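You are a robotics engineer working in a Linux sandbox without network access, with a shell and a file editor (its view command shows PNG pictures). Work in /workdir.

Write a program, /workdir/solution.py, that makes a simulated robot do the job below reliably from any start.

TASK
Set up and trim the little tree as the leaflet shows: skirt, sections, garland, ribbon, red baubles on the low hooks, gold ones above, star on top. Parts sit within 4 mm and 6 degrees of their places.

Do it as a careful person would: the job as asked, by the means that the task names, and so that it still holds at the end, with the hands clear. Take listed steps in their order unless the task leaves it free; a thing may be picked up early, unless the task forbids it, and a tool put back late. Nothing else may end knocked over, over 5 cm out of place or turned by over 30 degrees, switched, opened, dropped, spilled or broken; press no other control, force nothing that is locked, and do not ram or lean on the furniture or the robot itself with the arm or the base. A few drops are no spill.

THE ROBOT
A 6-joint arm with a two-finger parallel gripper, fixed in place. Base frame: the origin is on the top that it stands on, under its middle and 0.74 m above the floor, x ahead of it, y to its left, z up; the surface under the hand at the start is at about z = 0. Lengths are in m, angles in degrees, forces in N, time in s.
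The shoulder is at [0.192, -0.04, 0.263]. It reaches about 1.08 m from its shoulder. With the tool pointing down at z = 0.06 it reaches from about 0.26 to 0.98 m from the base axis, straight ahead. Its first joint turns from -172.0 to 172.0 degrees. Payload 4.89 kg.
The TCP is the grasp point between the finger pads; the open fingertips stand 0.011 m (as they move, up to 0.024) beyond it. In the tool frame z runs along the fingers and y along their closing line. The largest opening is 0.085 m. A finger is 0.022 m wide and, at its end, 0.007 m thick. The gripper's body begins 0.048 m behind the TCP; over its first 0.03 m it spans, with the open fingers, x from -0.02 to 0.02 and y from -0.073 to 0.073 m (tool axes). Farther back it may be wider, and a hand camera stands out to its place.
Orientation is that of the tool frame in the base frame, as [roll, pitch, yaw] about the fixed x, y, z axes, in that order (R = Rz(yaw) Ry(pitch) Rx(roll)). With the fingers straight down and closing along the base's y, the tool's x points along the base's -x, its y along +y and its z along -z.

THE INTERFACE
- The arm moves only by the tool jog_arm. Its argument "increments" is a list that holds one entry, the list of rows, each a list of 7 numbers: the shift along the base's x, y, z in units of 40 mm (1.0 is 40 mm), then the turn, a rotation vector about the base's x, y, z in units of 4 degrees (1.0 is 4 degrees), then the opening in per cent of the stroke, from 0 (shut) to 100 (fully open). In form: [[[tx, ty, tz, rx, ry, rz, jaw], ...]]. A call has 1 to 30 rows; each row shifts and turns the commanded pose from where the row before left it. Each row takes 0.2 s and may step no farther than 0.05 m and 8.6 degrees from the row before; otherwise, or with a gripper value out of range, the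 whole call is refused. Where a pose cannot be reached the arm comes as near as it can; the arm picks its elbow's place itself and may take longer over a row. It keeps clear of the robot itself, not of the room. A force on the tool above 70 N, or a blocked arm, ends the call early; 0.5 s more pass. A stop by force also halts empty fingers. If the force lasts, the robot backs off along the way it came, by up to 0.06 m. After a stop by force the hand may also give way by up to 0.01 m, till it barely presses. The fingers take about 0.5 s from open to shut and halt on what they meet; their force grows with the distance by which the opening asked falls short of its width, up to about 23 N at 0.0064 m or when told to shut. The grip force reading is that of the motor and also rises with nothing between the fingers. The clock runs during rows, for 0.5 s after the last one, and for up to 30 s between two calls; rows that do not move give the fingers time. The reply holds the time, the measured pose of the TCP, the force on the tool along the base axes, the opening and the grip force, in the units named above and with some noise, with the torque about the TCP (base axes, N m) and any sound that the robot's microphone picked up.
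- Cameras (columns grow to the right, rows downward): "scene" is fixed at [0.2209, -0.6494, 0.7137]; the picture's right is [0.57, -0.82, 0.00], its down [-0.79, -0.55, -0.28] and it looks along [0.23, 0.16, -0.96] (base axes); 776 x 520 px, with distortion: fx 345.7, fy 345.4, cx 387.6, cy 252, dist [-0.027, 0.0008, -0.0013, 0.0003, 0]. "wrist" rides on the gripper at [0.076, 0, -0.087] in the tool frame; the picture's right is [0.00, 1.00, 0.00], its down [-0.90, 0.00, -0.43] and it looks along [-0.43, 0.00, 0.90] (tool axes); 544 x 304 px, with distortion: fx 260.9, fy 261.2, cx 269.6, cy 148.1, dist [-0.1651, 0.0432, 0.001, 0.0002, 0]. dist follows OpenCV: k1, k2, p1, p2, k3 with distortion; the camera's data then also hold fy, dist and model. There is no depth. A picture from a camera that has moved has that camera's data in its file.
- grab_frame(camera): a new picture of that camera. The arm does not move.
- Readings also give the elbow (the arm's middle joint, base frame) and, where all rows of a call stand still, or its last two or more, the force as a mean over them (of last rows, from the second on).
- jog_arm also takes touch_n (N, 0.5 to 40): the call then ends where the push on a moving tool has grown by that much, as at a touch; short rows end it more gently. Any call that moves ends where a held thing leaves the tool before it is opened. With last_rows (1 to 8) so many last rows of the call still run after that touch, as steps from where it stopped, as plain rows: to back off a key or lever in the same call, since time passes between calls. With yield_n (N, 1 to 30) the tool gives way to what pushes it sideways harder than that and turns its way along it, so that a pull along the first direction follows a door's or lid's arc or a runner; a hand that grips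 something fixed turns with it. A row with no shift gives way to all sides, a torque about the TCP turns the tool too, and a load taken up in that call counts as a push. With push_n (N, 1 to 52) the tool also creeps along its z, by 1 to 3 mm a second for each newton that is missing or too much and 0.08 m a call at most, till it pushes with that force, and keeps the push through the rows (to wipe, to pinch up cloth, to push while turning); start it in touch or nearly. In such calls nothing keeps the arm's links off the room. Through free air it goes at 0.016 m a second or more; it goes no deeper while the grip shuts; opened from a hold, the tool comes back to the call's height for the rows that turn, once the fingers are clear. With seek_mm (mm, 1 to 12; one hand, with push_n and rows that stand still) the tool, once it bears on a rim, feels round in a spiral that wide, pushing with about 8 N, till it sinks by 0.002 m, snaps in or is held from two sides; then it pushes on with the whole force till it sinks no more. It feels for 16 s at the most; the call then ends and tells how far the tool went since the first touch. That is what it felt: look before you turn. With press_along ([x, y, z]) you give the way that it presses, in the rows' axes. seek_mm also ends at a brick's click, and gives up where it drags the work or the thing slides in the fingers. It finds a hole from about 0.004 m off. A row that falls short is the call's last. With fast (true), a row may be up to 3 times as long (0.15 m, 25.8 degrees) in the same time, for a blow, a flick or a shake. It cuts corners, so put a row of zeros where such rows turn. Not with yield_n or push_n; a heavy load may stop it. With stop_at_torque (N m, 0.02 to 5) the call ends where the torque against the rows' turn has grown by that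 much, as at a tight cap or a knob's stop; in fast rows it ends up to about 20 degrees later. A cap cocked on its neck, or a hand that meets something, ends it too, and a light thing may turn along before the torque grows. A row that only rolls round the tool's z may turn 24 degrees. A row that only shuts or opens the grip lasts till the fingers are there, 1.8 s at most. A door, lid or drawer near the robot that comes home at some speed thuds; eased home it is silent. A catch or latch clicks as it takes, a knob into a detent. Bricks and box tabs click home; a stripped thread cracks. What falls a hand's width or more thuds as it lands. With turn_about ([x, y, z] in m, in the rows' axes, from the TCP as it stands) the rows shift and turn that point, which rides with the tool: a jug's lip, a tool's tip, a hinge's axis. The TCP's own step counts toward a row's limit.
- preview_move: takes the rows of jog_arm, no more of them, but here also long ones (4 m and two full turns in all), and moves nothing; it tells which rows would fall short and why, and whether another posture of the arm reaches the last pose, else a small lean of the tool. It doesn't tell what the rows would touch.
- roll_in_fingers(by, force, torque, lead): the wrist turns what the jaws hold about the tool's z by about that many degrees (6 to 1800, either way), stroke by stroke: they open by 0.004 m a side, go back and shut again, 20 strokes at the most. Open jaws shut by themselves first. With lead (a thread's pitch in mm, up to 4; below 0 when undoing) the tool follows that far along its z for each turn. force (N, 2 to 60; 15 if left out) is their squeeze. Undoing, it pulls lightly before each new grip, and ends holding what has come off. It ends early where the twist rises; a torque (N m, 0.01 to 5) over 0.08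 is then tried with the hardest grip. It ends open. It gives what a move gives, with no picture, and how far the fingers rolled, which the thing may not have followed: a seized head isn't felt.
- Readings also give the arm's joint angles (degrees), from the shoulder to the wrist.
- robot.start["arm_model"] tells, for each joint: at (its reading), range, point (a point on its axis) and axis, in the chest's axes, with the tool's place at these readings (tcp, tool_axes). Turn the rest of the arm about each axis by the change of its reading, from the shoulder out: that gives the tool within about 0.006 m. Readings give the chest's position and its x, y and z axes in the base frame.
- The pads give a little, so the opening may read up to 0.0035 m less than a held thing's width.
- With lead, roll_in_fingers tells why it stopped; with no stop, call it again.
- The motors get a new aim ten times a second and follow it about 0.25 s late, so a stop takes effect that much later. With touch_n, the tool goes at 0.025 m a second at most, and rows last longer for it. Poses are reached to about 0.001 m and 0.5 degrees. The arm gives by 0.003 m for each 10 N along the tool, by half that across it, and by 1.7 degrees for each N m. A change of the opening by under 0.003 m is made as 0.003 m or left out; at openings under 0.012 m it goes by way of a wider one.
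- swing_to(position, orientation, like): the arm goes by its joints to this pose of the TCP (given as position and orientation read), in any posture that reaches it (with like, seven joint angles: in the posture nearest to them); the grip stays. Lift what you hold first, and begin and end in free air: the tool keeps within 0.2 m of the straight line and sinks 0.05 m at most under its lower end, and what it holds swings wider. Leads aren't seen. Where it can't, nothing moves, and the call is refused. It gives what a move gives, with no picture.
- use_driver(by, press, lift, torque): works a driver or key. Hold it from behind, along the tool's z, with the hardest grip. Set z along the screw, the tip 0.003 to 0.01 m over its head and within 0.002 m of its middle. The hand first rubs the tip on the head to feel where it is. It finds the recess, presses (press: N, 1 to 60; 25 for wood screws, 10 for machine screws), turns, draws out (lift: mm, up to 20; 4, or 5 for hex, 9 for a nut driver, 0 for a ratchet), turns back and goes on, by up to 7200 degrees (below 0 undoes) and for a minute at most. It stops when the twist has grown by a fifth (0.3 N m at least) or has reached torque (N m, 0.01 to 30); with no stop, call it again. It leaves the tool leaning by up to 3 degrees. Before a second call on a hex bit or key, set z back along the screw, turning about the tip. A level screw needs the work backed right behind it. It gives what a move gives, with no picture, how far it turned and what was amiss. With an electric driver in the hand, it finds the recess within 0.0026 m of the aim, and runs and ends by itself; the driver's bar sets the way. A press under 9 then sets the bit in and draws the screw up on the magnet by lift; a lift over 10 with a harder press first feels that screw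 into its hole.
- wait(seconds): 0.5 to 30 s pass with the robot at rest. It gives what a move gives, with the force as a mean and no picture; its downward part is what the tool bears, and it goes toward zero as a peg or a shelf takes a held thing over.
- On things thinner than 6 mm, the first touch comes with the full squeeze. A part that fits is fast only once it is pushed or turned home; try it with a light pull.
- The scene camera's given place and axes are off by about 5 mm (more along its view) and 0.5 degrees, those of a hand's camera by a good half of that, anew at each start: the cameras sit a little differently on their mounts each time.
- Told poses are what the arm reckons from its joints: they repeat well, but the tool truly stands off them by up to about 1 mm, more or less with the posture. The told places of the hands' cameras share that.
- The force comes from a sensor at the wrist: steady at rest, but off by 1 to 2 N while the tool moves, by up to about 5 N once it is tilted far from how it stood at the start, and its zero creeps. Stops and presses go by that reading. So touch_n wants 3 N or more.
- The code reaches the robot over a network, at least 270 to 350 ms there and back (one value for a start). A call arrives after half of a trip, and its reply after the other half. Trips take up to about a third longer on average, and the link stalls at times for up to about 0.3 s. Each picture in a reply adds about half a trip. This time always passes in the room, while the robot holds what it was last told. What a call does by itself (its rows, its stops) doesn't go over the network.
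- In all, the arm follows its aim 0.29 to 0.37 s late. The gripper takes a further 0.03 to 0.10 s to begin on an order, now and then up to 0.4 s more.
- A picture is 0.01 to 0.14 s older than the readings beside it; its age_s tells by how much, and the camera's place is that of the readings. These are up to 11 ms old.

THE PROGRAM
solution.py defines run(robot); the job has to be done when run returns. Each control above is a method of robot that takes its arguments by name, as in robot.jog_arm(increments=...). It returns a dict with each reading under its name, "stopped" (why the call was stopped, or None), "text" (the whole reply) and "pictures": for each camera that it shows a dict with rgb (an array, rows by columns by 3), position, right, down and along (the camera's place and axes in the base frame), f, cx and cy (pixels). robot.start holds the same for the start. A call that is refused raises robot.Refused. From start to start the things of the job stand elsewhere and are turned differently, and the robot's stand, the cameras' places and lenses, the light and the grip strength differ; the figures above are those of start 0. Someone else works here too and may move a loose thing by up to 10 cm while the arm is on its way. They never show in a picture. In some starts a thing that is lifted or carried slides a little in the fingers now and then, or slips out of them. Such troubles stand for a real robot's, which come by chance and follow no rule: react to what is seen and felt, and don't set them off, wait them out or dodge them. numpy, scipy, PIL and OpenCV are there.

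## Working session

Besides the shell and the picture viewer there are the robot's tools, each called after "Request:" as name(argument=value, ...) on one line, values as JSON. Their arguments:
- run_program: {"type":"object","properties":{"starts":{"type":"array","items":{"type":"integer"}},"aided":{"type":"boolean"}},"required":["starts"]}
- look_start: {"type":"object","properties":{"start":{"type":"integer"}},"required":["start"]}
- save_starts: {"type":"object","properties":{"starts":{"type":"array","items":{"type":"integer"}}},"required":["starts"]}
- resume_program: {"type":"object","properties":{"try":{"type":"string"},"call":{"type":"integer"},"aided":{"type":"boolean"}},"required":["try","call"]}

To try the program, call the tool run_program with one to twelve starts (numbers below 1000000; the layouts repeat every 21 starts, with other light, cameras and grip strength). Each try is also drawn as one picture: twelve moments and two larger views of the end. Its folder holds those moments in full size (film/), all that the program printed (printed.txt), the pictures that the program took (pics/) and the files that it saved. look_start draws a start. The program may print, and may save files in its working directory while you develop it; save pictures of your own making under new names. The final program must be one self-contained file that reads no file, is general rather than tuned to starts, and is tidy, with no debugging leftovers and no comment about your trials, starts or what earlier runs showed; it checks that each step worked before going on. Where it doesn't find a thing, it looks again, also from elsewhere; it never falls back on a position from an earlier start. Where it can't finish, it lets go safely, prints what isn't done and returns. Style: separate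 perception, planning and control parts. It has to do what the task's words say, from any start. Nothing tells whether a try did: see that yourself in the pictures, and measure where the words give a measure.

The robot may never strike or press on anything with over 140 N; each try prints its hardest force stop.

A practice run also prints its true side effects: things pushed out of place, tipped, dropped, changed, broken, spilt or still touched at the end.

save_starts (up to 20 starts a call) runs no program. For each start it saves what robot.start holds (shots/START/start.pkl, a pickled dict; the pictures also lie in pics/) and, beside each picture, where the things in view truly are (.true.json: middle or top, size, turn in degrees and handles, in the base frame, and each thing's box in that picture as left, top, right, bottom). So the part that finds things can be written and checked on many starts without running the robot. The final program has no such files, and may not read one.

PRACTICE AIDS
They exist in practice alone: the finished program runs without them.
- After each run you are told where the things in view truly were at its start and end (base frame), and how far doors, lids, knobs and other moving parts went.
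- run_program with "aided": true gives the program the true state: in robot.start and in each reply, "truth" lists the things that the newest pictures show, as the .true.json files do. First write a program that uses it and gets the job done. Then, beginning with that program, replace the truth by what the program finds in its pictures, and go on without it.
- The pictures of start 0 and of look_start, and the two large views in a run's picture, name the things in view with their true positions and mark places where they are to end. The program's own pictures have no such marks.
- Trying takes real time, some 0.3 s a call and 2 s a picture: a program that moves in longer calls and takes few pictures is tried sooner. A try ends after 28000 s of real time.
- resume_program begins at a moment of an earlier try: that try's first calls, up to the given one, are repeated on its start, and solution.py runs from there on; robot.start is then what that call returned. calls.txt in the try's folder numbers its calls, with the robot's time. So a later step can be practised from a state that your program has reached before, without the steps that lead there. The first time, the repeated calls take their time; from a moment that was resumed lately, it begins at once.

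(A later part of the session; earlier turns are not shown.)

View /workdir/view/sc1.png

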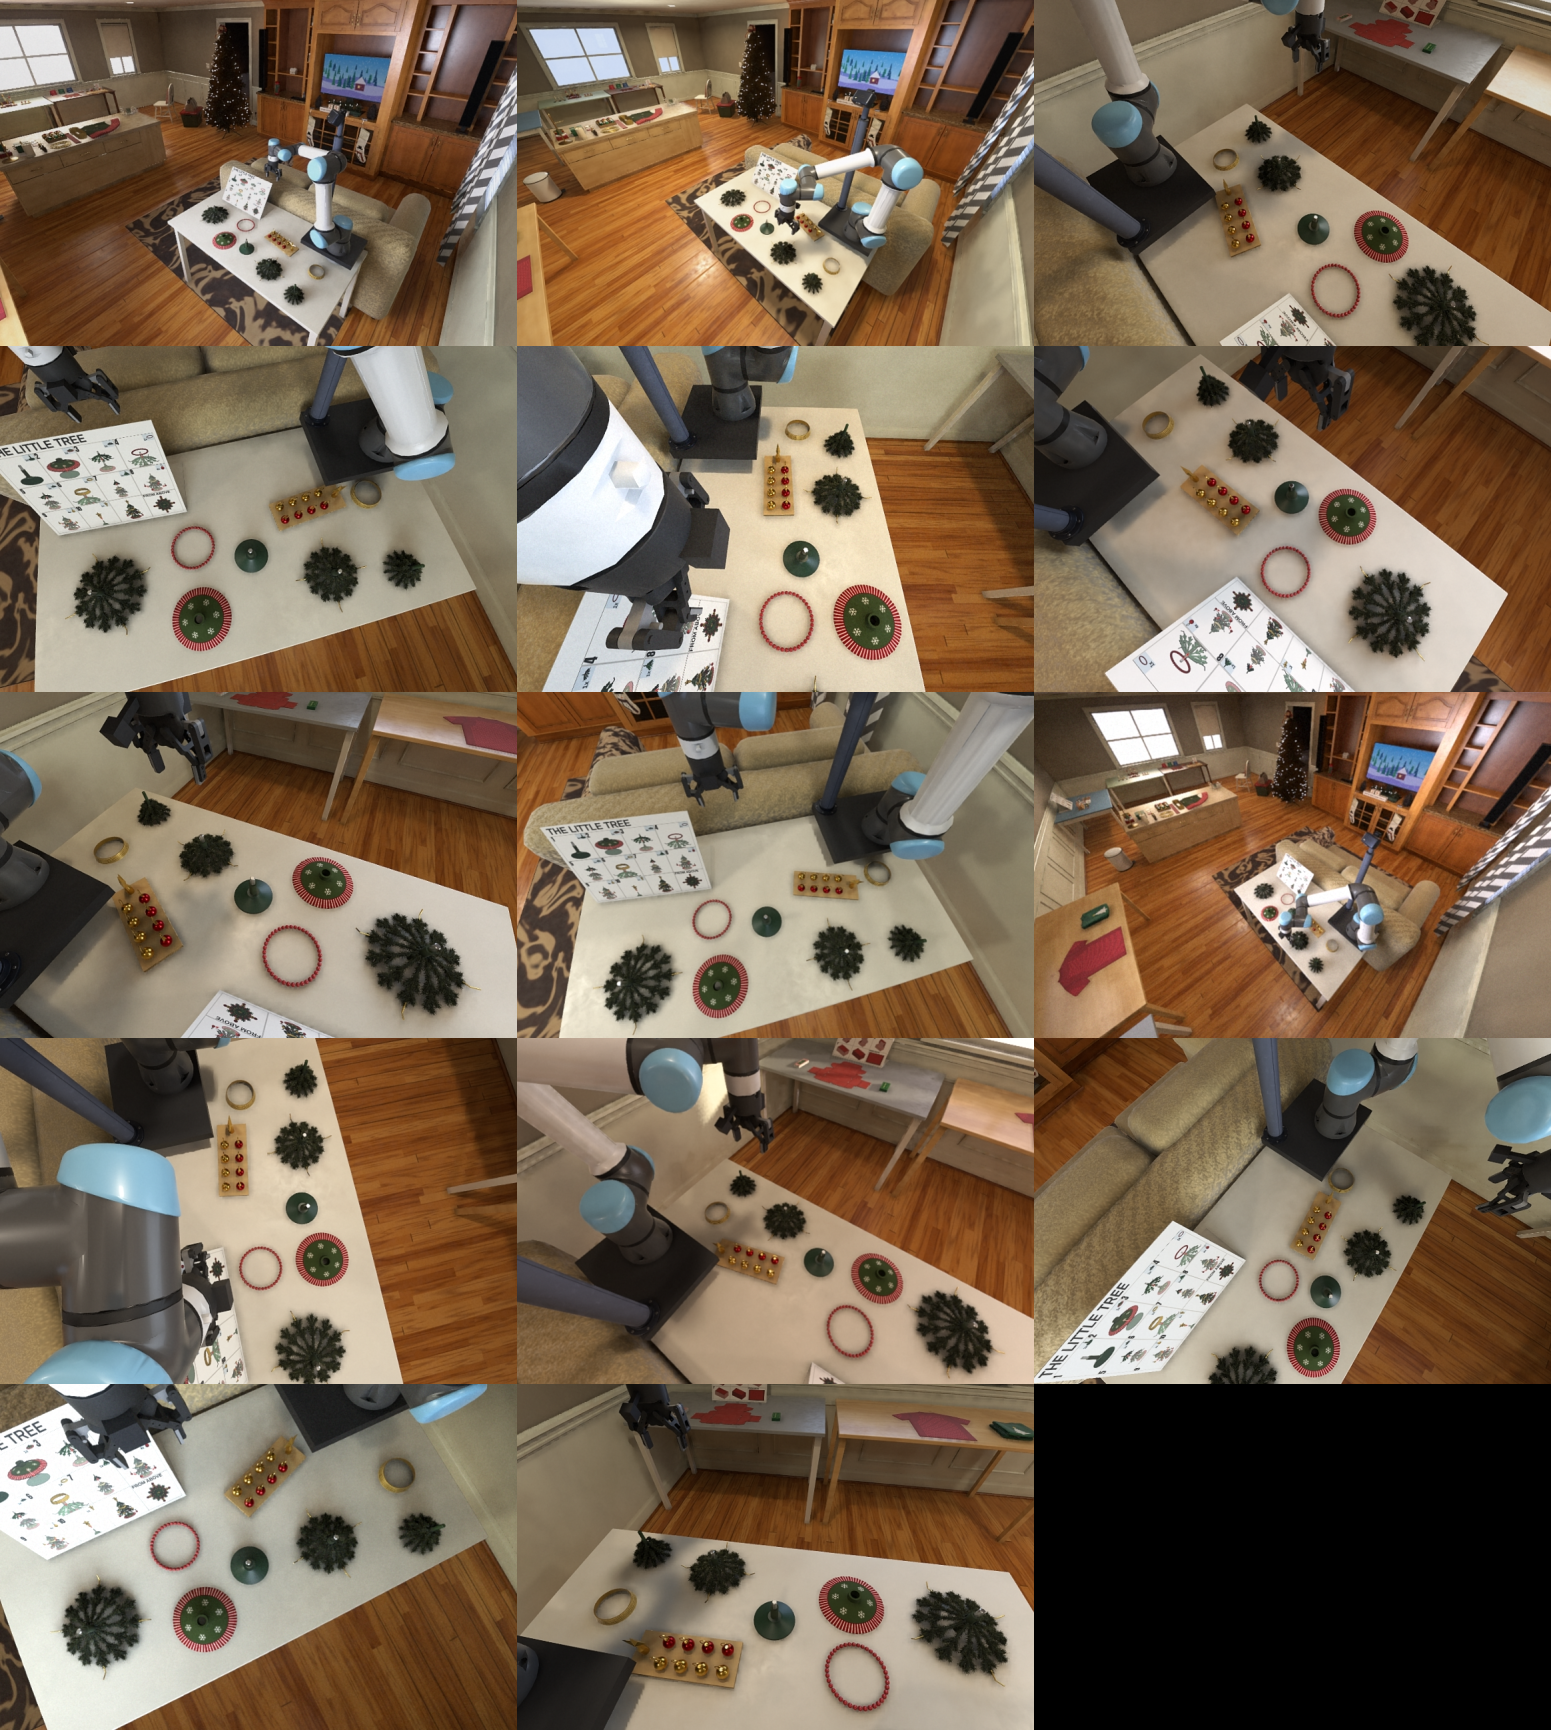

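```bash
cd /workdir; mkdir -p dev; cat > dev/base.py <<'EOF'
import numpy as np, cv2, pickle, json
from scipy.spatial.transform import Rotation as Rot

def rot_of(rpy): return Rot.from_euler('xyz', rpy, degrees=True).as_matrix()
def tool(yaw=180.0, lean=0.0):
    """yaw: direction of tool x (camera side). lean>0: fingers swing away from the camera side."""
    return (Rot.from_euler('z', yaw, degrees=True) * Rot.from_euler('x', 180, degrees=True) * Rot.from_euler('y', -lean, degrees=True)).as_matrix()
CAM_T = np.array([0.076, 0, -0.087])
CAM_A = np.array([-0.43, 0, 0.903])

class Arm:
    def __init__(s, robot):
        s.r = robot; s.last = robot.start
        s.p = np.array(s.last['position']); s.R = rot_of(s.last['orientation'])
        s.jaw = min(100.0, s.last['finger_gap'] / 0.085 * 100); s.n = 0; s.log = []
    def rows(s, p, R, step=0.04, astep=7.0, jaw=None):
        if jaw is not None: s.jaw = jaw
        d = np.array(p) - s.p; w = Rot.from_matrix(R @ s.R.T).as_rotvec(degrees=True)
        n = int(max(1, np.ceil(np.linalg.norm(d) / step), np.ceil(np.linalg.norm(w) / astep)))
        s.p = np.array(p, float); s.R = R
        return [[*map(float, d / n / 0.04), *map(float, w / n / 4), float(s.jaw)] for _ in range(n)]
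    def send(s, rows, **kw):
        for i in range(0, len(rows), 30):
            s.last = s.r.jog_arm(increments=[rows[i:i + 30]], **kw)
            if s.last['stopped']:
                print('STOP', s.last['stopped']); s.sync(); break
        return s.last
    def sync(s):
        s.p = np.array(s.last['position']); s.R = rot_of(s.last['orientation'])
    def go(s, p, R=None, step=0.04, jaw=None, astep=7.0, **kw):
        return s.send(s.rows(p, s.R if R is None else R, step, astep, jaw), **kw)
    def look_at(s, target, dist, yaw, lean):
        R = tool(yaw, lean)
        return np.array(target) - R @ CAM_A * dist - R @ CAM_T, R
    def snap(s, name, cam='wrist'):
        r = s.r.grab_frame(camera=cam)
        pic = r['pictures'][cam]
        d = dict(pic); d['truth'] = r.get('truth'); d['tcp'] = s.last['position']; d['ori'] = s.last['orientation']; d['gap'] = s.last['finger_gap']; d['q'] = s.last['joint angles']
        pickle.dump(d, open(f'{name}.pkl', 'wb'))
        return r
    def say(s, tag=''):
        l = s.last
        print(tag, 't', l['t'], 'p', l['position'], 'o', l['orientation'], 'err', np.round((np.array(l['position']) - s.p) * 1000, 1), 'F', l['wrist_force'], 'M', l['moment'], 'gap', l['finger_gap'], l['grasp_force'], 'q', l['joint angles'], l['stopped'])
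EOF
cat > dev/e1.py <<'EOF'
def run(robot):
    a = Arm(robot)
    print(robot.start.get('truth'))
    a.go(a.p + [0, 0, 0.08]); print(a.last['text']); print(list(a.last), list(a.last.get('pictures', {})))
    a.go([0.3, -0.7, 0.38], tool(90)); a.say()
    a.go([0.3, -0.8, 0.38], tool(0)); a.say()
    r = a.snap('leaf0'); print(r['text'], list(r))
    for k, (tgt, dist) in enumerate([([0.05, -0.85, 0.12], 0.38), ([0.05, -0.78, 0.14], 0.22), ([0.05, -0.94, 0.14], 0.22), ([0.08, -0.94, 0.06], 0.22), ([0.08, -0.78, 0.06], 0.22)]):
        p, R = a.look_at(tgt, dist, 0, 25 if k < 3 else 10)
        a.go(p, R); a.say(); a.snap(f'leaf{k+1}')
    a.go([0.3, -0.8, 0.35], tool(0))
EOF
cat dev/base.py dev/e1.py > solution.py; python3 - <<'EOF'
import sys; sys.path.insert(0,'dev')
from base import *
print(tool(180).round(2)); print(tool(0,25).round(2), tool(0,25)@CAM_A)
a=Arm.__new__(Arm)
for k, (tgt, dist) in enumerate([([0.05, -0.85, 0.12], 0.38), ([0.05, -0.78, 0.14], 0.22), ([0.05, -0.94, 0.14], 0.22), ([0.08, -0.94, 0.06], 0.22), ([0.08, -0.78, 0.06], 0.22)]):
    print(a.look_at(tgt, dist, 0, 25 if k < 3 else 10)[0])
# leaflet corners
def ray(p,u,v):
    K=np.array([[p['f'],0,p['cx']],[0,p['fy'],p['cy']],[0,0,1]])
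    x,y=cv2.undistortPoints(np.array([[[u,v]]],float),K,np.array(p['dist']))[0,0]
    return p['right']*x+p['down']*y+p['along']
p=pickle.load(open('shots/5/start.pkl','rb'))['pictures']['scene']
for u,v in [(179,277),(364,213)]:
    d=ray(p,u,v); print(p['position']-d*p['position'][2]/d[2])
q=pickle.load(open('shots/1/start.pkl','rb'))['pictures']['scene']
for u,v in [(156,355),(294,178)]:
    d=ray(q,u,v); print(q['position']-d*q['position'][2]/d[2])
for u,v in [(65,155),(325,74)]:
    d=ray(p,u,v)
    for z in (0.2,0.25,0.3): print(z,p['position']+d*(z-p['position'][2])/d[2])
EOF
```

```text
[[-1.  0.  0.]
 [ 0.  1.  0.]
 [ 0.  0. -1.]]
[[ 0.91  0.   -0.42]
 [-0.   -1.   -0.  ]
 [-0.42  0.   -0.91]] [-7.71336639e-01 -7.79695975e-17 -6.36670079e-01]
[ 0.23746074 -0.85        0.31520484]
[ 0.11404688 -0.78        0.23333763]
[ 0.11404688 -0.94        0.23333763]
[ 0.11770698 -0.94        0.16673378]
[ 0.11770698 -0.78        0.16673378]
[ 0.09269108 -0.99652933  0.        ]
[ 0.11761157 -0.58227322  0.        ]
[ 0.07716434 -0.9320493   0.        ]
[ 0.08546051 -0.51272977  0.        ]
0.2 [-0.10903596 -1.02848889  0.2       ]
0.25 [-0.0594136  -0.99143955  0.25      ]
0.3 [-0.00979124 -0.9543902   0.3       ]
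0.2 [-0.07930843 -0.56188213  0.2       ]
0.25 [-0.03259142 -0.57043548  0.25      ]
0.3 [ 0.01412559 -0.57898883  0.3       ]
```

```bash
cd /workdir; sed -i 's/\[0.05, -0.85, 0.12\], 0.38/[0.02, -0.78, 0.12], 0.33/; s/\[0.05, -0.78, 0.14\], 0.22/[0.0, -0.68, 0.16], 0.2/; s/\[0.05, -0.94, 0.14\], 0.22/[0.0, -0.88, 0.16], 0.2/; s/\[0.08, -0.94, 0.06\], 0.22/[0.05, -0.88, 0.07], 0.2/; s/\[0.08, -0.78, 0.06\], 0.22/[0.05, -0.68, 0.07], 0.2/; s/25 if k < 3 else 10/25/' dev/e1.py; cat dev/base.py dev/e1.py > solution.py
```

```text
(no output)
```

Request:
run_program(starts=[0], aided=true)

```text
start 0: the program ran to its end; ended at 24 s after 15 calls; force stops 0; side effects: none; picture: runs/002_start0/film.png
truly, at the start (base frame, m): little tree stand middle [0.369, -0.496, 0.047], turned 82.0 degrees; mini red bauble middle [0.247, -0.433, 0.034], turned 110.0 degrees; mini red bauble middle [0.231, -0.39, 0.034], turned 110.0 degrees; large tree section middle [0.298, -0.888, 0.047], turned 93.0 degrees; mini red bauble middle [0.216, -0.346, 0.034], turned 110.0 degrees; mini red bauble middle [0.2, -0.303, 0.034], turned 110.0 degrees; small tree section middle [0.47, -0.042, 0.05], turned 102.0 degrees; mini gold bauble middle [0.204, -0.449, 0.034], turned 110.0 degrees; mini gold bauble middle [0.188, -0.405, 0.034], turned 110.0 degrees; wired bead garland middle [0.204, -0.636, 0.005], turned 84.0 degrees; mini gold bauble middle [0.172, -0.362, 0.034], turned 110.0 degrees; mini gold bauble middle [0.157, -0.319, 0.034], turned 110.0 degrees; middle tree section middle [0.419, -0.277, 0.044], turned 91.0 degrees; wired ribbon hoop middle [0.302, -0.06, 0.009], turned 53.0 degrees; star topper middle [0.161, -0.264, 0.049], turned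 110.0 degrees; little tree skirt middle [0.388, -0.665, 0.022], turned 84.0 degrees
truly, at the end (base frame, m): little tree stand middle [0.369, -0.496, 0.047], turned 82.0 degrees; mini red bauble middle [0.247, -0.433, 0.034], turned 110.0 degrees; mini red bauble middle [0.231, -0.39, 0.034], turned 110.0 degrees; large tree section middle [0.298, -0.888, 0.047], turned 93.0 degrees; mini red bauble middle [0.216, -0.346, 0.034], turned 110.0 degrees; mini red bauble middle [0.2, -0.303, 0.034], turned 110.0 degrees; small tree section middle [0.47, -0.042, 0.05], turned 102.0 degrees; mini gold bauble middle [0.204, -0.449, 0.034], turned 110.0 degrees; mini gold bauble middle [0.188, -0.405, 0.034], turned 110.0 degrees; wired bead garland middle [0.204, -0.636, 0.005], turned 84.0 degrees; mini gold bauble middle [0.172, -0.362, 0.034], turned 110.0 degrees; mini gold bauble middle [0.157, -0.319, 0.034], turned 110.0 degrees; middle tree section middle [0.419, -0.277, 0.044], turned 91.0 degrees; wired ribbon hoop middle [0.302, -0.06, 0.009], turned 53.0 degrees; star topper middle [0.161, -0.264, 0.049], turned 110.0 degrees; little tree skirt middle [0.388, -0.665, 0.022], turned 84.0 degrees
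 0.222, 0.097], 'yaw': 91.0, 'tilt': 0, 'foot_top_z': [-0.005, 0.092]}, {'name': 'wired ribbon hoop', 'centre': [0.302, -0.06, 0.009], 'size': [0.104, 0.104, 0.018], 'yaw': 53.0, 'tilt': 0, 'foot_top_z': [0.0, 0.018]}, {'name': 'star topper', 'centre': [0.161, -0.264, 0.049], 'size': [0.057, 0.018, 0.078], 'yaw': 110.0, 'tilt': 0, 'foot_top_z': [0.01, 0.088]}, {'name': 'little tree skirt', 'centre': [0.388, -0.665, 0.022], 'size': [0.17, 0.166, 0.044], 'yaw': 84.0, 'tilt': 0, 'foot_top_z': [0.0, 0.044]}]
t: 1.4
position: [0.0637, -0.4444, 0.3689]
orientation: [-179.9, -0.1, -180.0]
wrist_force: [0.0, 0.4, 0.3]
moment: [-0.03, 0.0, -0.02]
finger_gap: 0.0853
grasp_force: 0.1
joint angles: [-107.0, -8.3, 0.0, 109.0, 100.8, 90.0, -107.0]
elbow: [0.0851, 0.0571, 0.684]
joints allow a turn about the tool's z of: [280.0, -60.0]
chest position: [-0.0, -0.0002, 0.2629]
chest axes: [[1.0, 0.0, 0.0], [0.0, 1.0, 0.0], [0.0, 0.0, 1.0]]
['stopped', 'text', 't', 'position', 'orientation', 'wrist_force', 'moment', 'finger_gap', 'grasp_force', 'joint angles', 'elbow', "joints allow a turn about the tool's z of", 'chest position', 'chest axes', 'truth', 'pictures'] []
 t 4.9 p [0.3003, -0.6996, 0.3807] o [179.8, 0.0, 89.9] err [0.3 0.4 0.7] F [-0.6, 0.0, 1.1] M [0.0, -0.08, 0.01] gap 0.0853 0.1 q [-81.5, 33.6, 0.0, 55.5, 89.1, 89.8, 8.6] None
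 t 8.4 p [0.3003, -0.7999, 0.3804] o [-180.0, 0.1, -0.2] err [0.3 0.1 0.4] F [0.5, 0.6, -0.5] M [-0.08, 0.09, 0.0] gap 0.0853 0.1 q [-82.5, 55.7, 0.0, 16.5, 72.2, 90.1, 97.7] None
taken ['stopped', 'text', 'taken', 'truth', 'pictures']
 t 10.9 p [0.1691, -0.7799, 0.2852] o [-180.0, 24.7, -0.1] err [0.2 0.1 1.8] F [0.0, -0.1, 0.3] M [0.05, 0.04, -0.01] gap 0.0853 0.1 q [-84.5, 46.4, 0.0, 50.5, 94.2, 114.6, 96.3] None
 t 13.5 p [0.0489, -0.6796, 0.2412] o [180.0, 24.9, 0.0] err [0.3 0.4 0.6] F [1.3, -0.3, -0.9] M [0.06, 0.24, -0.01] gap 0.0853 0.1 q [-93.6, 31.0, 0.0, 84.6, 117.3, 114.8, 86.0] None
 t 15.9 p [0.0484, -0.8796, 0.241] o [-179.9, 24.9, 0.0] err [-0.2  0.4  0.4] F [0.4, 0.1, -0.7] M [0.01, 0.12, 0.02] gap 0.0853 0.1 q [-92.9, 64.3, 0.0, 24.0, 89.5, 114.9, 86.9] None
 t 18.1 p [0.099, -0.8796, 0.1512] o [180.0, 24.9, 0.0] err [0.4 0.4 0.6] F [1.5, -0.4, -0.2] M [0.04, 0.2, -0.02] gap 0.0853 0.0 q [-89.5, 67.5, 0.0, 30.5, 97.8, 114.9, 90.5] None
 t 20.6 p [0.0993, -0.6798, 0.1509] o [179.9, 24.9, 0.0] err [0.7 0.2 0.3] F [0.6, -1.3, -0.3] M [0.17, 0.11, -0.07] gap 0.0853 0.2 q [-89.4, 38.0, 0.0, 87.5, 125.3, 114.9, 90.6] None
```

```bash
cd /workdir; ls -R runs/002_start0 | head -60; cat runs/002_start0/calls.txt; cat > dev/sheet.py <<'EOF'
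import sys, pickle, cv2, numpy as np, glob
def load(f):
    return pickle.load(open(f,'rb'))['rgb'][:,:,::-1].copy() if f.endswith('pkl') else cv2.imread(f)
def sheet(files, out, cols=2, scale=1.5, flip=False, gamma=1.0, crop=None):
    ims=[]
    for f in files:
        im=load(f) if isinstance(f,str) else f
        if crop: im=im[crop[1]:crop[3],crop[0]:crop[2]]
        if flip: im=im[::-1,::-1]
        im=(255*(im/255.)**gamma).astype(np.uint8)
        im=cv2.resize(im,None,fx=scale,fy=scale,interpolation=cv2.INTER_CUBIC)
        if isinstance(f,str): cv2.putText(im,f.split('/')[-1][:-4],(4,14),0,0.5,(255,255,0),1)
        ims.append(im)
    h=max(i.shape[0] for i in ims); w=max(i.shape[1] for i in ims)
    ims=[cv2.copyMakeBorder(i,0,h-i.shape[0],0,w-i.shape[1],0) for i in ims]
    while len(ims)%cols: ims.append(ims[0]*0)
    cv2.imwrite(out,np.vstack([np.hstack(ims[k:k+cols]) for k in range(0,len(ims),cols)]))
if __name__=='__main__':
    import argparse
    ap=argparse.ArgumentParser(); ap.add_argument('files',nargs='+'); ap.add_argument('-o',default='view/a.png'); ap.add_argument('-c',type=int,default=2); ap.add_argument('-s',type=float,default=1.5); ap.add_argument('-f',action='store_true'); ap.add_argument('-g',type=float,default=1.0); ap.add_argument('--crop',type=int,nargs=4)
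    a=ap.parse_args(); sheet(a.files,a.o,a.c,a.s,a.f,a.g,a.crop)
EOF
python3 dev/sheet.py $(find runs/002_start0 -name 'leaf*.pkl' | sort) -s 1.7
```

```text
runs/002_start0:
calls.txt
film
film.png
leaf0.pkl
leaf1.pkl
leaf2.pkl
leaf3.pkl
leaf4.pkl
leaf5.pkl
pics
printed.txt
solution.py

runs/002_start0/film:
00_0s.png
01_0s.png
02_8s.png
03_8s.png
04_8s.png
05_13s.png
06_13s.png
07_21s.png
08_21s.png
09_21s.png
10_24s.png
11_24s.png

runs/002_start0/pics:
000_scene.json
000_scene.png
000_wrist.json
000_wrist.png
005_wrist.json
005_wrist.png
007_wrist.json
007_wrist.png
010_wrist.json
010_wrist.png
012_wrist.json
012_wrist.png
014_wrist.json
014_wrist.png
017_wrist.json
017_wrist.png
1 1.4 s jog_arm
2 4.9 s jog_arm
3 8.4 s jog_arm
4 8.7 s grab_frame
5 10.9 s jog_arm
6 11.3 s grab_frame
7 13.5 s jog_arm
8 13.8 s grab_frame
9 15.9 s jog_arm
10 16.3 s grab_frame
11 18.1 s jog_arm
12 18.4 s grab_frame
13 20.6 s jog_arm
14 21.0 s grab_frame
15 23.9 s jog_arm
```

View /workdir/view/a.png

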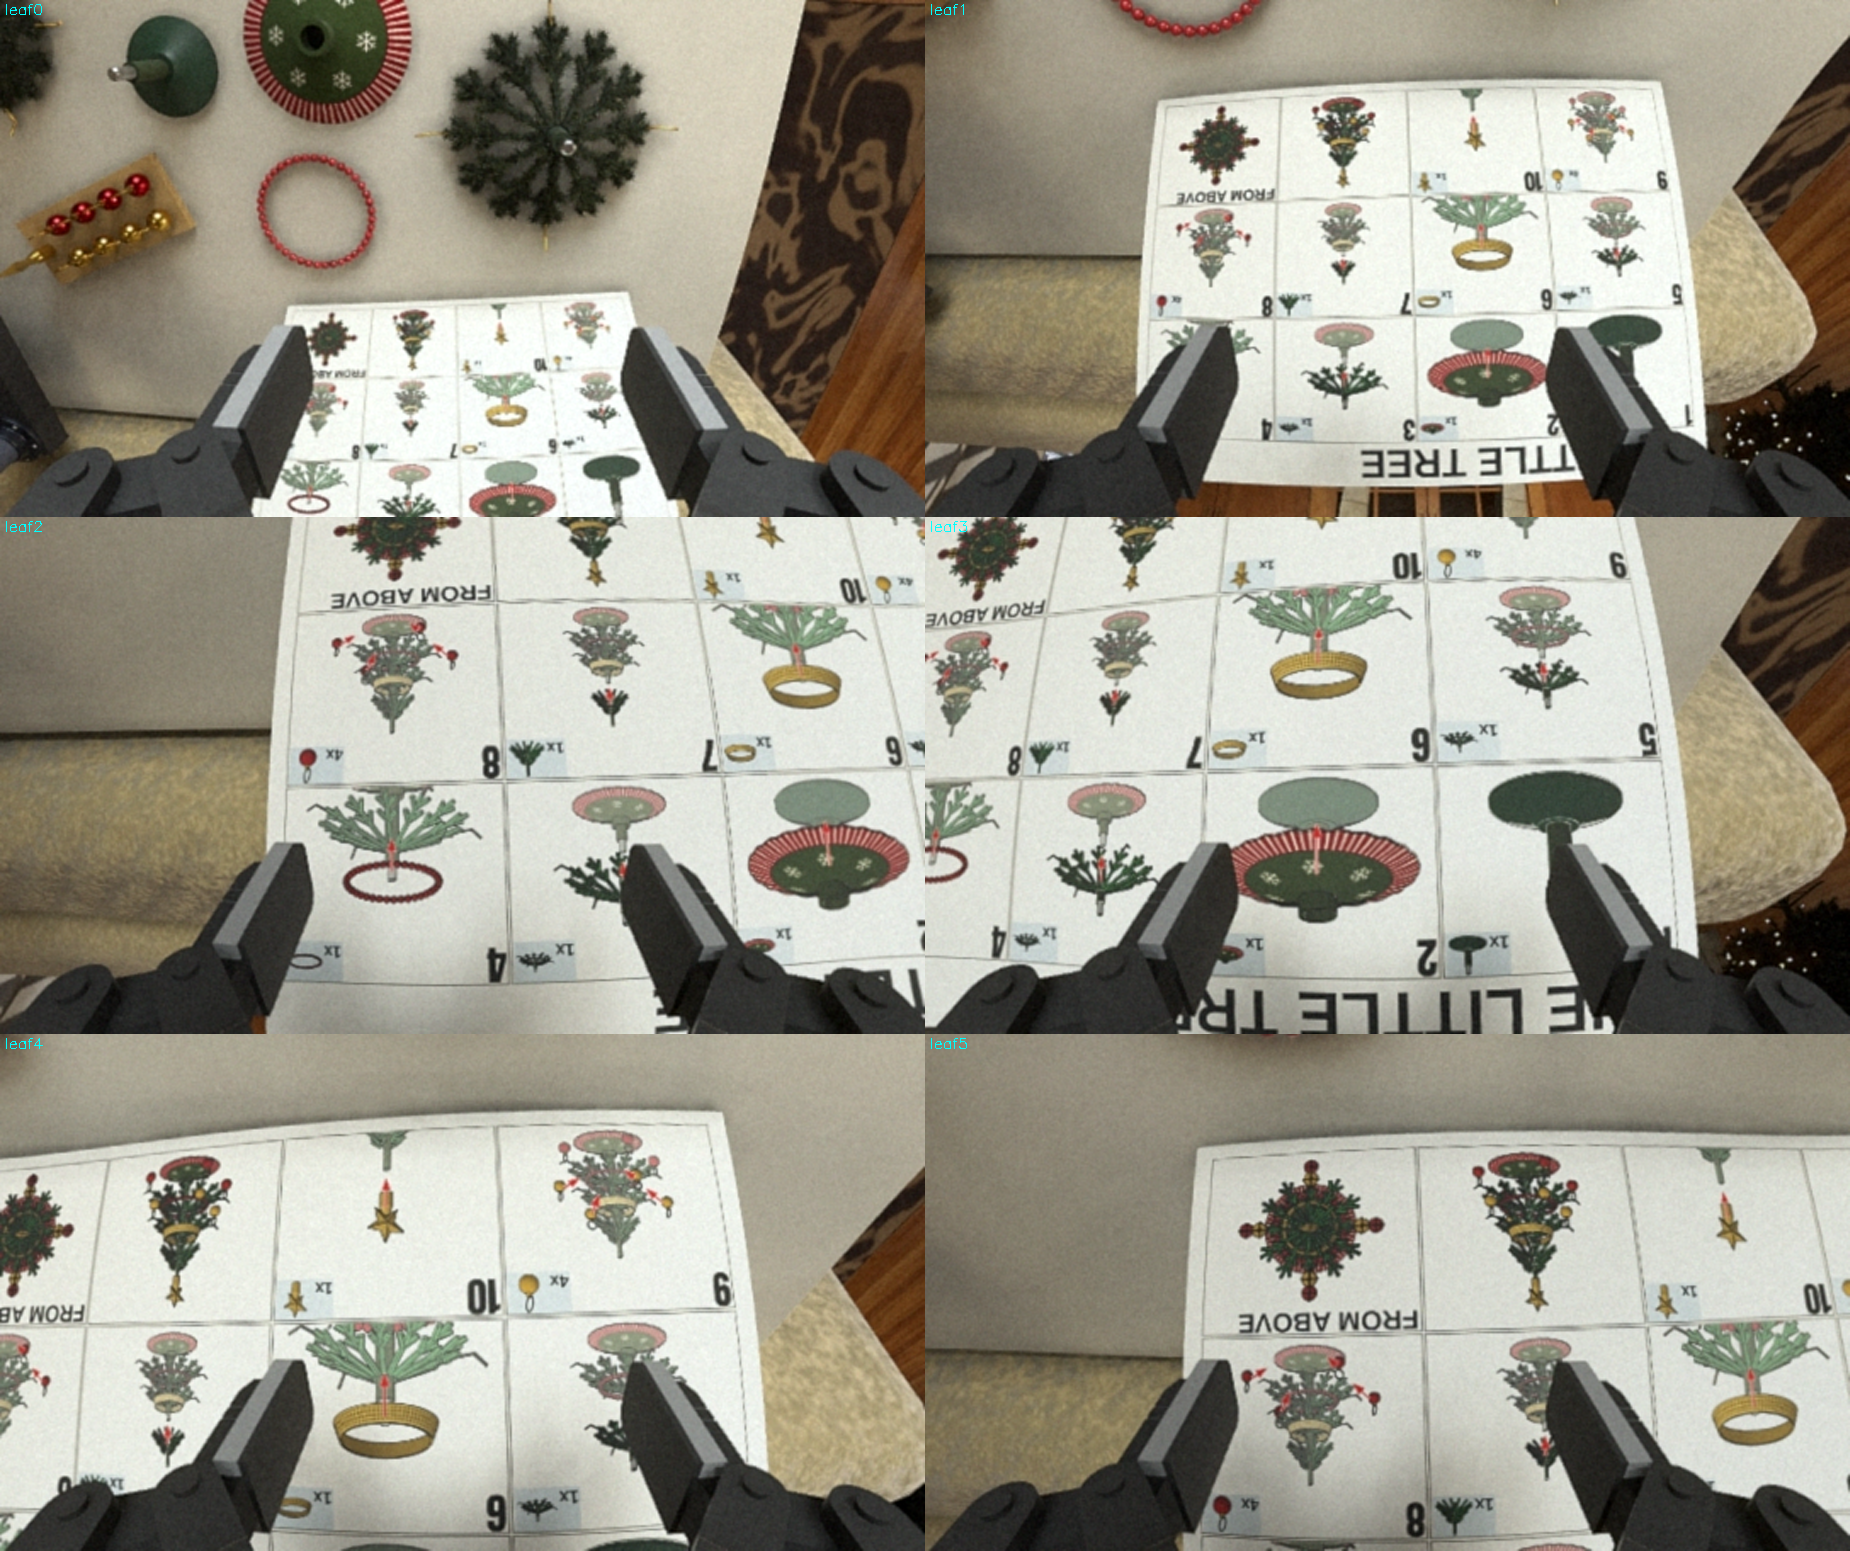

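```bash
cd /workdir; cat > dev/e2.py <<'EOF'
def run(robot):
    a = Arm(robot)
    T = robot.start['truth']
    def get(n): return [t for t in T if n in t['name']]
    a.go(a.p + [0, 0, 0.08])
    for n in ['large', 'skirt', 'garland', 'stand', 'middle', 'small', 'ribbon', 'star', 'red']:
        t = get(n)[0]; c = np.array(t['centre']); top = t['foot_top_z'][1]
        yaw = 90 if n in ('large','skirt','garland','stand', 'red') else 180
        if n == 'star': yaw = 20
        if n == 'red': yaw = 20
        a.go([c[0], c[1], 0.22], tool(yaw))
        R = tool(yaw, -25.5)
        p = np.array([c[0], c[1], top + 0.15]) - R @ CAM_T
        a.go(p, R); a.say(n); a.snap(n + '_a')
        a.go([c[0], c[1], top + 0.028], tool(yaw)); a.say(n); a.snap(n + '_b')
        if n not in ('garland','ribbon'):
            R = tool(yaw, 40)
            p = np.array([c[0], c[1], top + 0.0]) - R @ [0.0, 0, 0.05]
            a.go(p+[0,0,0.02], R); a.go(p); a.say(n); a.snap(n + '_c')
            a.go(p+[0,0,0.08])
        a.go([c[0], c[1], 0.22], tool(yaw))
EOF
cat dev/base.py dev/e2.py > solution.py
```

```text
(no output)
```

Request:
run_program(starts=[0], aided=true)

```text
start 0: the program ran to its end; ended at 122 s after 83 calls; force stops 0; side effects: none; picture: runs/003_start0/film.png
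truly, at the start (base frame, m): little tree stand middle [0.369, -0.496, 0.047], turned 82.0 degrees; mini red bauble middle [0.247, -0.433, 0.034], turned 110.0 degrees; mini red bauble middle [0.231, -0.39, 0.034], turned 110.0 degrees; large tree section middle [0.298, -0.888, 0.047], turned 93.0 degrees; mini red bauble middle [0.216, -0.346, 0.034], turned 110.0 degrees; mini red bauble middle [0.2, -0.303, 0.034], turned 110.0 degrees; small tree section middle [0.47, -0.042, 0.05], turned 102.0 degrees; mini gold bauble middle [0.204, -0.449, 0.034], turned 110.0 degrees; mini gold bauble middle [0.188, -0.405, 0.034], turned 110.0 degrees; wired bead garland middle [0.204, -0.636, 0.005], turned 84.0 degrees; mini gold bauble middle [0.172, -0.362, 0.034], turned 110.0 degrees; mini gold bauble middle [0.157, -0.319, 0.034], turned 110.0 degrees; middle tree section middle [0.419, -0.277, 0.044], turned 91.0 degrees; wired ribbon hoop middle [0.302, -0.06, 0.009], turned 53.0 degrees; star topper middle [0.161, -0.264, 0.049], turned 110.0 degrees; little tree skirt middle [0.388, -0.665, 0.022], turned 84.0 degrees
truly, at the end (base frame, m): little tree stand middle [0.369, -0.496, 0.047], turned 82.0 degrees; mini red bauble middle [0.247, -0.433, 0.034], turned 110.0 degrees; mini red bauble middle [0.231, -0.39, 0.034], turned 110.0 degrees; large tree section middle [0.298, -0.888, 0.047], turned 93.0 degrees; mini red bauble middle [0.216, -0.346, 0.034], turned 110.0 degrees; mini red bauble middle [0.2, -0.303, 0.034], turned 110.0 degrees; small tree section middle [0.47, -0.042, 0.05], turned 102.0 degrees; mini gold bauble middle [0.204, -0.449, 0.034], turned 110.0 degrees; mini gold bauble middle [0.188, -0.405, 0.034], turned 110.0 degrees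; wired bead garland middle [0.204, -0.636, 0.005], turned 84.0 degrees; mini gold bauble middle [0.172, -0.362, 0.034], turned 110.0 degrees; mini gold bauble middle [0.157, -0.319, 0.034], turned 110.0 degrees; middle tree section middle [0.419, -0.277, 0.044], turned 91.0 degrees; wired ribbon hoop middle [0.302, -0.06, 0.009], turned 53.0 degrees; star topper middle [0.161, -0.264, 0.049], turned 110.0 degrees; little tree skirt middle [0.388, -0.665, 0.022], turned 84.0 degrees
2294, 0.2084] o [-178.5, 25.3, -176.7] err [-9.  47.6 88.4] F [-0.2, 0.8, 0.2] M [-0.06, -0.03, -0.06] gap 0.0853 0.2 q [-66.3, -9.4, 0.0, 143.8, 145.2, 67.0, -67.1] None
middle t 64.6 p [0.3779, -0.2299, 0.2257] o [-173.6, 65.2, -172.9] err [-9.  47.1 95.4] F [-1.9, 0.3, 0.1] M [0.04, -0.16, -0.06] gap 0.0853 0.0 q [-99.4, -16.9, 0.0, 159.1, 122.5, 26.3, -114.6] None
small t 72.6 p [0.4926, 0.0061, 0.2374] o [180.0, -0.1, -177.1] err [-8.5 48.1 94.6] F [0.6, -1.2, 0.1] M [0.17, 0.07, 0.0] gap 0.0853 0.0 q [-17.3, -2.8, 0.0, 124.8, 121.9, 90.0, -20.2] None
small t 74.8 p [0.4613, 0.0059, 0.2267] o [-178.7, 25.7, -176.8] err [-8.7 47.9 94.7] F [0.0, 0.1, 0.7] M [0.01, 0.02, -0.03] gap 0.0853 0.1 q [-25.8, -15.6, 0.0, 148.6, 156.4, 79.1, -26.4] None
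small t 78.0 p [0.4491, 0.0059, 0.2365] o [-177.9, 39.6, -176.4] err [11.2 47.9 94.2] F [-0.9, 0.7, 0.3] M [-0.03, -0.12, -0.1] gap 0.0853 0.0 q [-33.5, -20.2, 0.0, 159.2, 173.5, 69.3, -29.8] None
ribbon t 86.0 p [0.3449, -0.0123, 0.1505] o [178.5, -26.1, -176.9] err [11.8 47.7 93.7] F [0.2, -0.1, 0.0] M [0.02, 0.06, 0.0] gap 0.0853 0.1 q [-21.9, 0.2, 0.0, 135.1, 110.8, 99.3, -22.6] None
ribbon t 88.2 p [0.3137, -0.0119, 0.1403] o [179.8, -0.3, -177.1] err [11.7 48.1 94.3] F [0.9, -0.3, -0.1] M [0.06, 0.12, 0.0] gap 0.0853 0.1 q [-34.4, -22.8, 0.0, 156.7, 133.5, 90.1, -37.3] None
star t 97.8 p [0.1453, -0.2276, 0.2237] o [178.6, -25.0, 22.9] err [13.6 47.1 96.9] F [0.5, -0.5, 0.2] M [0.08, 0.06, 0.04] gap 0.0853 0.1 q [-123.2, -33.5, 0.0, 144.4, 90.4, 75.1, 31.5] None
star t 100.1 p [0.1748, -0.2168, 0.2131] o [-179.9, 0.3, 22.8] err [13.8 47.2 97.1] F [0.2, -0.2, -0.3] M [0.01, 0.02, 0.01] gap 0.0853 0.2 q [-94.9, -37.4, 0.0, 149.2, 111.9, 90.3, 62.4] None
star t 103.8 p [0.2041, -0.2052, 0.224] o [-177.9, 40.5, 23.5] err [12.9 47.8 97.7] F [0.5, 0.5, -0.9] M [-0.08, 0.17, 0.03] gap 0.0853 0.1 q [-51.4, -14.5, 0.0, 142.4, 112.8, 128.1, 111.0] None
red t 111.5 p [0.2314, -0.3965, 0.1984] o [178.6, -24.9, 23.0] err [13.7 47.2 97.6] F [-0.3, 0.1, 0.4] M [0.01, -0.05, -0.01] gap 0.0853 0.1 q [-97.9, 2.1, 0.0, 127.3, 117.2, 68.0, 57.0] None
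red t 113.7 p [0.2607, -0.3856, 0.1881] o [179.7, 0.6, 22.8] err [13.7 47.4 98.1] F [0.9, -0.1, -0.4] M [0.0, 0.12, -0.01] gap 0.0853 0.1 q [-80.1, 2.4, 0.0, 128.8, 131.6, 90.5, 77.1] None
red t 117.3 p [0.2898, -0.3747, 0.1983] o [-177.8, 40.2, 23.5] err [12.6 47.3 98. ] F [1.4, 0.5, -1.1] M [-0.08, 0.27, 0.01] gap 0.0853 0.0 q [-56.1, 13.3, 0.0, 121.0, 122.9, 128.9, 105.2] None
```

```bash
cd /workdir; tail -n +1 runs/003_start0/printed.txt | head -12;  python3 dev/sheet.py runs/003_start0/{large,stand,skirt}_?.pkl runs/003_start0/garland_a.pkl -s 1.7 -g 0.7
```

```text
large t 6.2 p [0.2892, -0.8713, 0.2236] o [180.0, 0.2, 92.8] err [-8.8 47.8 86.8] F [0.5, 0.5, 0.5] M [-0.08, 0.07, 0.0] gap 0.0853 0.0 q [-83.8, 72.0, 0.0, 7.6, 79.8, 90.0, 3.4] None
large t 8.6 p [0.2893, -0.8399, 0.2135] o [-178.8, 25.4, 93.0] err [-8.7 48.1 87.5] F [-0.2, 1.3, 0.5] M [-0.16, -0.03, -0.01] gap 0.0853 0.1 q [-82.8, 47.2, 0.0, 67.3, 139.7, 93.0, 3.9] None
large t 12.3 p [0.2897, -0.8078, 0.2236] o [-173.4, 65.1, 97.4] err [-8.3 48.1 87.3] F [-0.4, 1.9, -0.7] M [-0.17, -0.01, 0.0] gap 0.0853 0.1 q [-81.0, 49.9, 0.0, 90.6, 205.6, 98.1, 0.7] None
skirt t 20.5 p [0.3797, -0.6479, 0.17] o [179.8, 0.0, 92.7] err [-8.3 48.2 87.2] F [0.6, -1.0, 0.1] M [0.15, 0.1, 0.0] gap 0.0853 0.1 q [-74.5, 38.3, 0.0, 79.7, 118.1, 89.8, 12.8] None
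skirt t 22.7 p [0.3794, -0.617, 0.159] o [-178.7, 25.4, 93.2] err [-8.6 48.  87. ] F [0.9, 1.1, 0.0] M [-0.14, 0.11, -0.09] gap 0.0853 0.0 q [-71.0, 32.5, 0.0, 104.1, 160.8, 97.9, 14.4] None
skirt t 26.4 p [0.3802, -0.5842, 0.1695] o [-173.9, 65.2, 96.6] err [-7.8 48.7 87.2] F [-1.1, 1.9, -0.7] M [-0.19, -0.07, 0.07] gap 0.0853 0.0 q [-64.7, 46.4, 0.0, 116.8, 226.3, 112.9, 8.4] None
garland t 34.4 p [0.1952, -0.6186, 0.1383] o [179.8, -0.2, 92.9] err [-8.8 48.5 87.5] F [-0.1, 0.6, 0.5] M [-0.09, 0.02, 0.01] gap 0.0853 0.1 q [-90.0, 30.6, 0.0, 98.7, 129.0, 89.8, -2.8] None
garland t 36.6 p [0.1957, -0.5882, 0.1281] o [-178.9, 25.4, 93.1] err [-8.3 47.8 88.1] F [0.7, 0.6, -0.1] M [-0.08, 0.08, -0.09] gap 0.0853 0.0 q [-89.9, 27.2, 0.0, 122.2, 174.8, 89.8, -2.7] None
stand t 43.0 p [0.3603, -0.479, 0.2202] o [179.9, 0.0, 92.8] err [-8.7 48.1 87.4] F [0.3, -0.1, 0.0] M [0.03, 0.06, 0.01] gap 0.0853 0.0 q [-71.7, 16.0, 0.0, 106.2, 122.3, 89.9, 15.5] None
stand t 45.2 p [0.3604, -0.4471, 0.2098] o [-178.7, 25.4, 93.2] err [-8.6 48.9 87.8] F [0.3, 1.3, -0.6] M [-0.21, 0.02, -0.04] gap 0.0853 0.1 q [-65.9, 11.2, 0.0, 126.9, 161.6, 100.1, 19.1] None
stand t 49.0 p [0.3606, -0.4151, 0.2202] o [-173.9, 65.5, 96.7] err [-8.4 48.8 87.9] F [-0.8, 2.9, -0.5] M [-0.23, -0.04, 0.05] gap 0.0853 0.1 q [-54.9, 32.6, 0.0, 139.4, 233.0, 121.5, 13.4] None
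middle t 58.3 p [0.4411, -0.2294, 0.2188] o [-180.0, -0.1, -177.0] err [-9.  47.6 88. ] F [0.6, 0.5, 0.0] M [-0.08, 0.08, 0.0] gap 0.0853 0.1 q [-48.6, 0.7, 0.0, 124.7, 125.3, 90.1, -51.6] None
```

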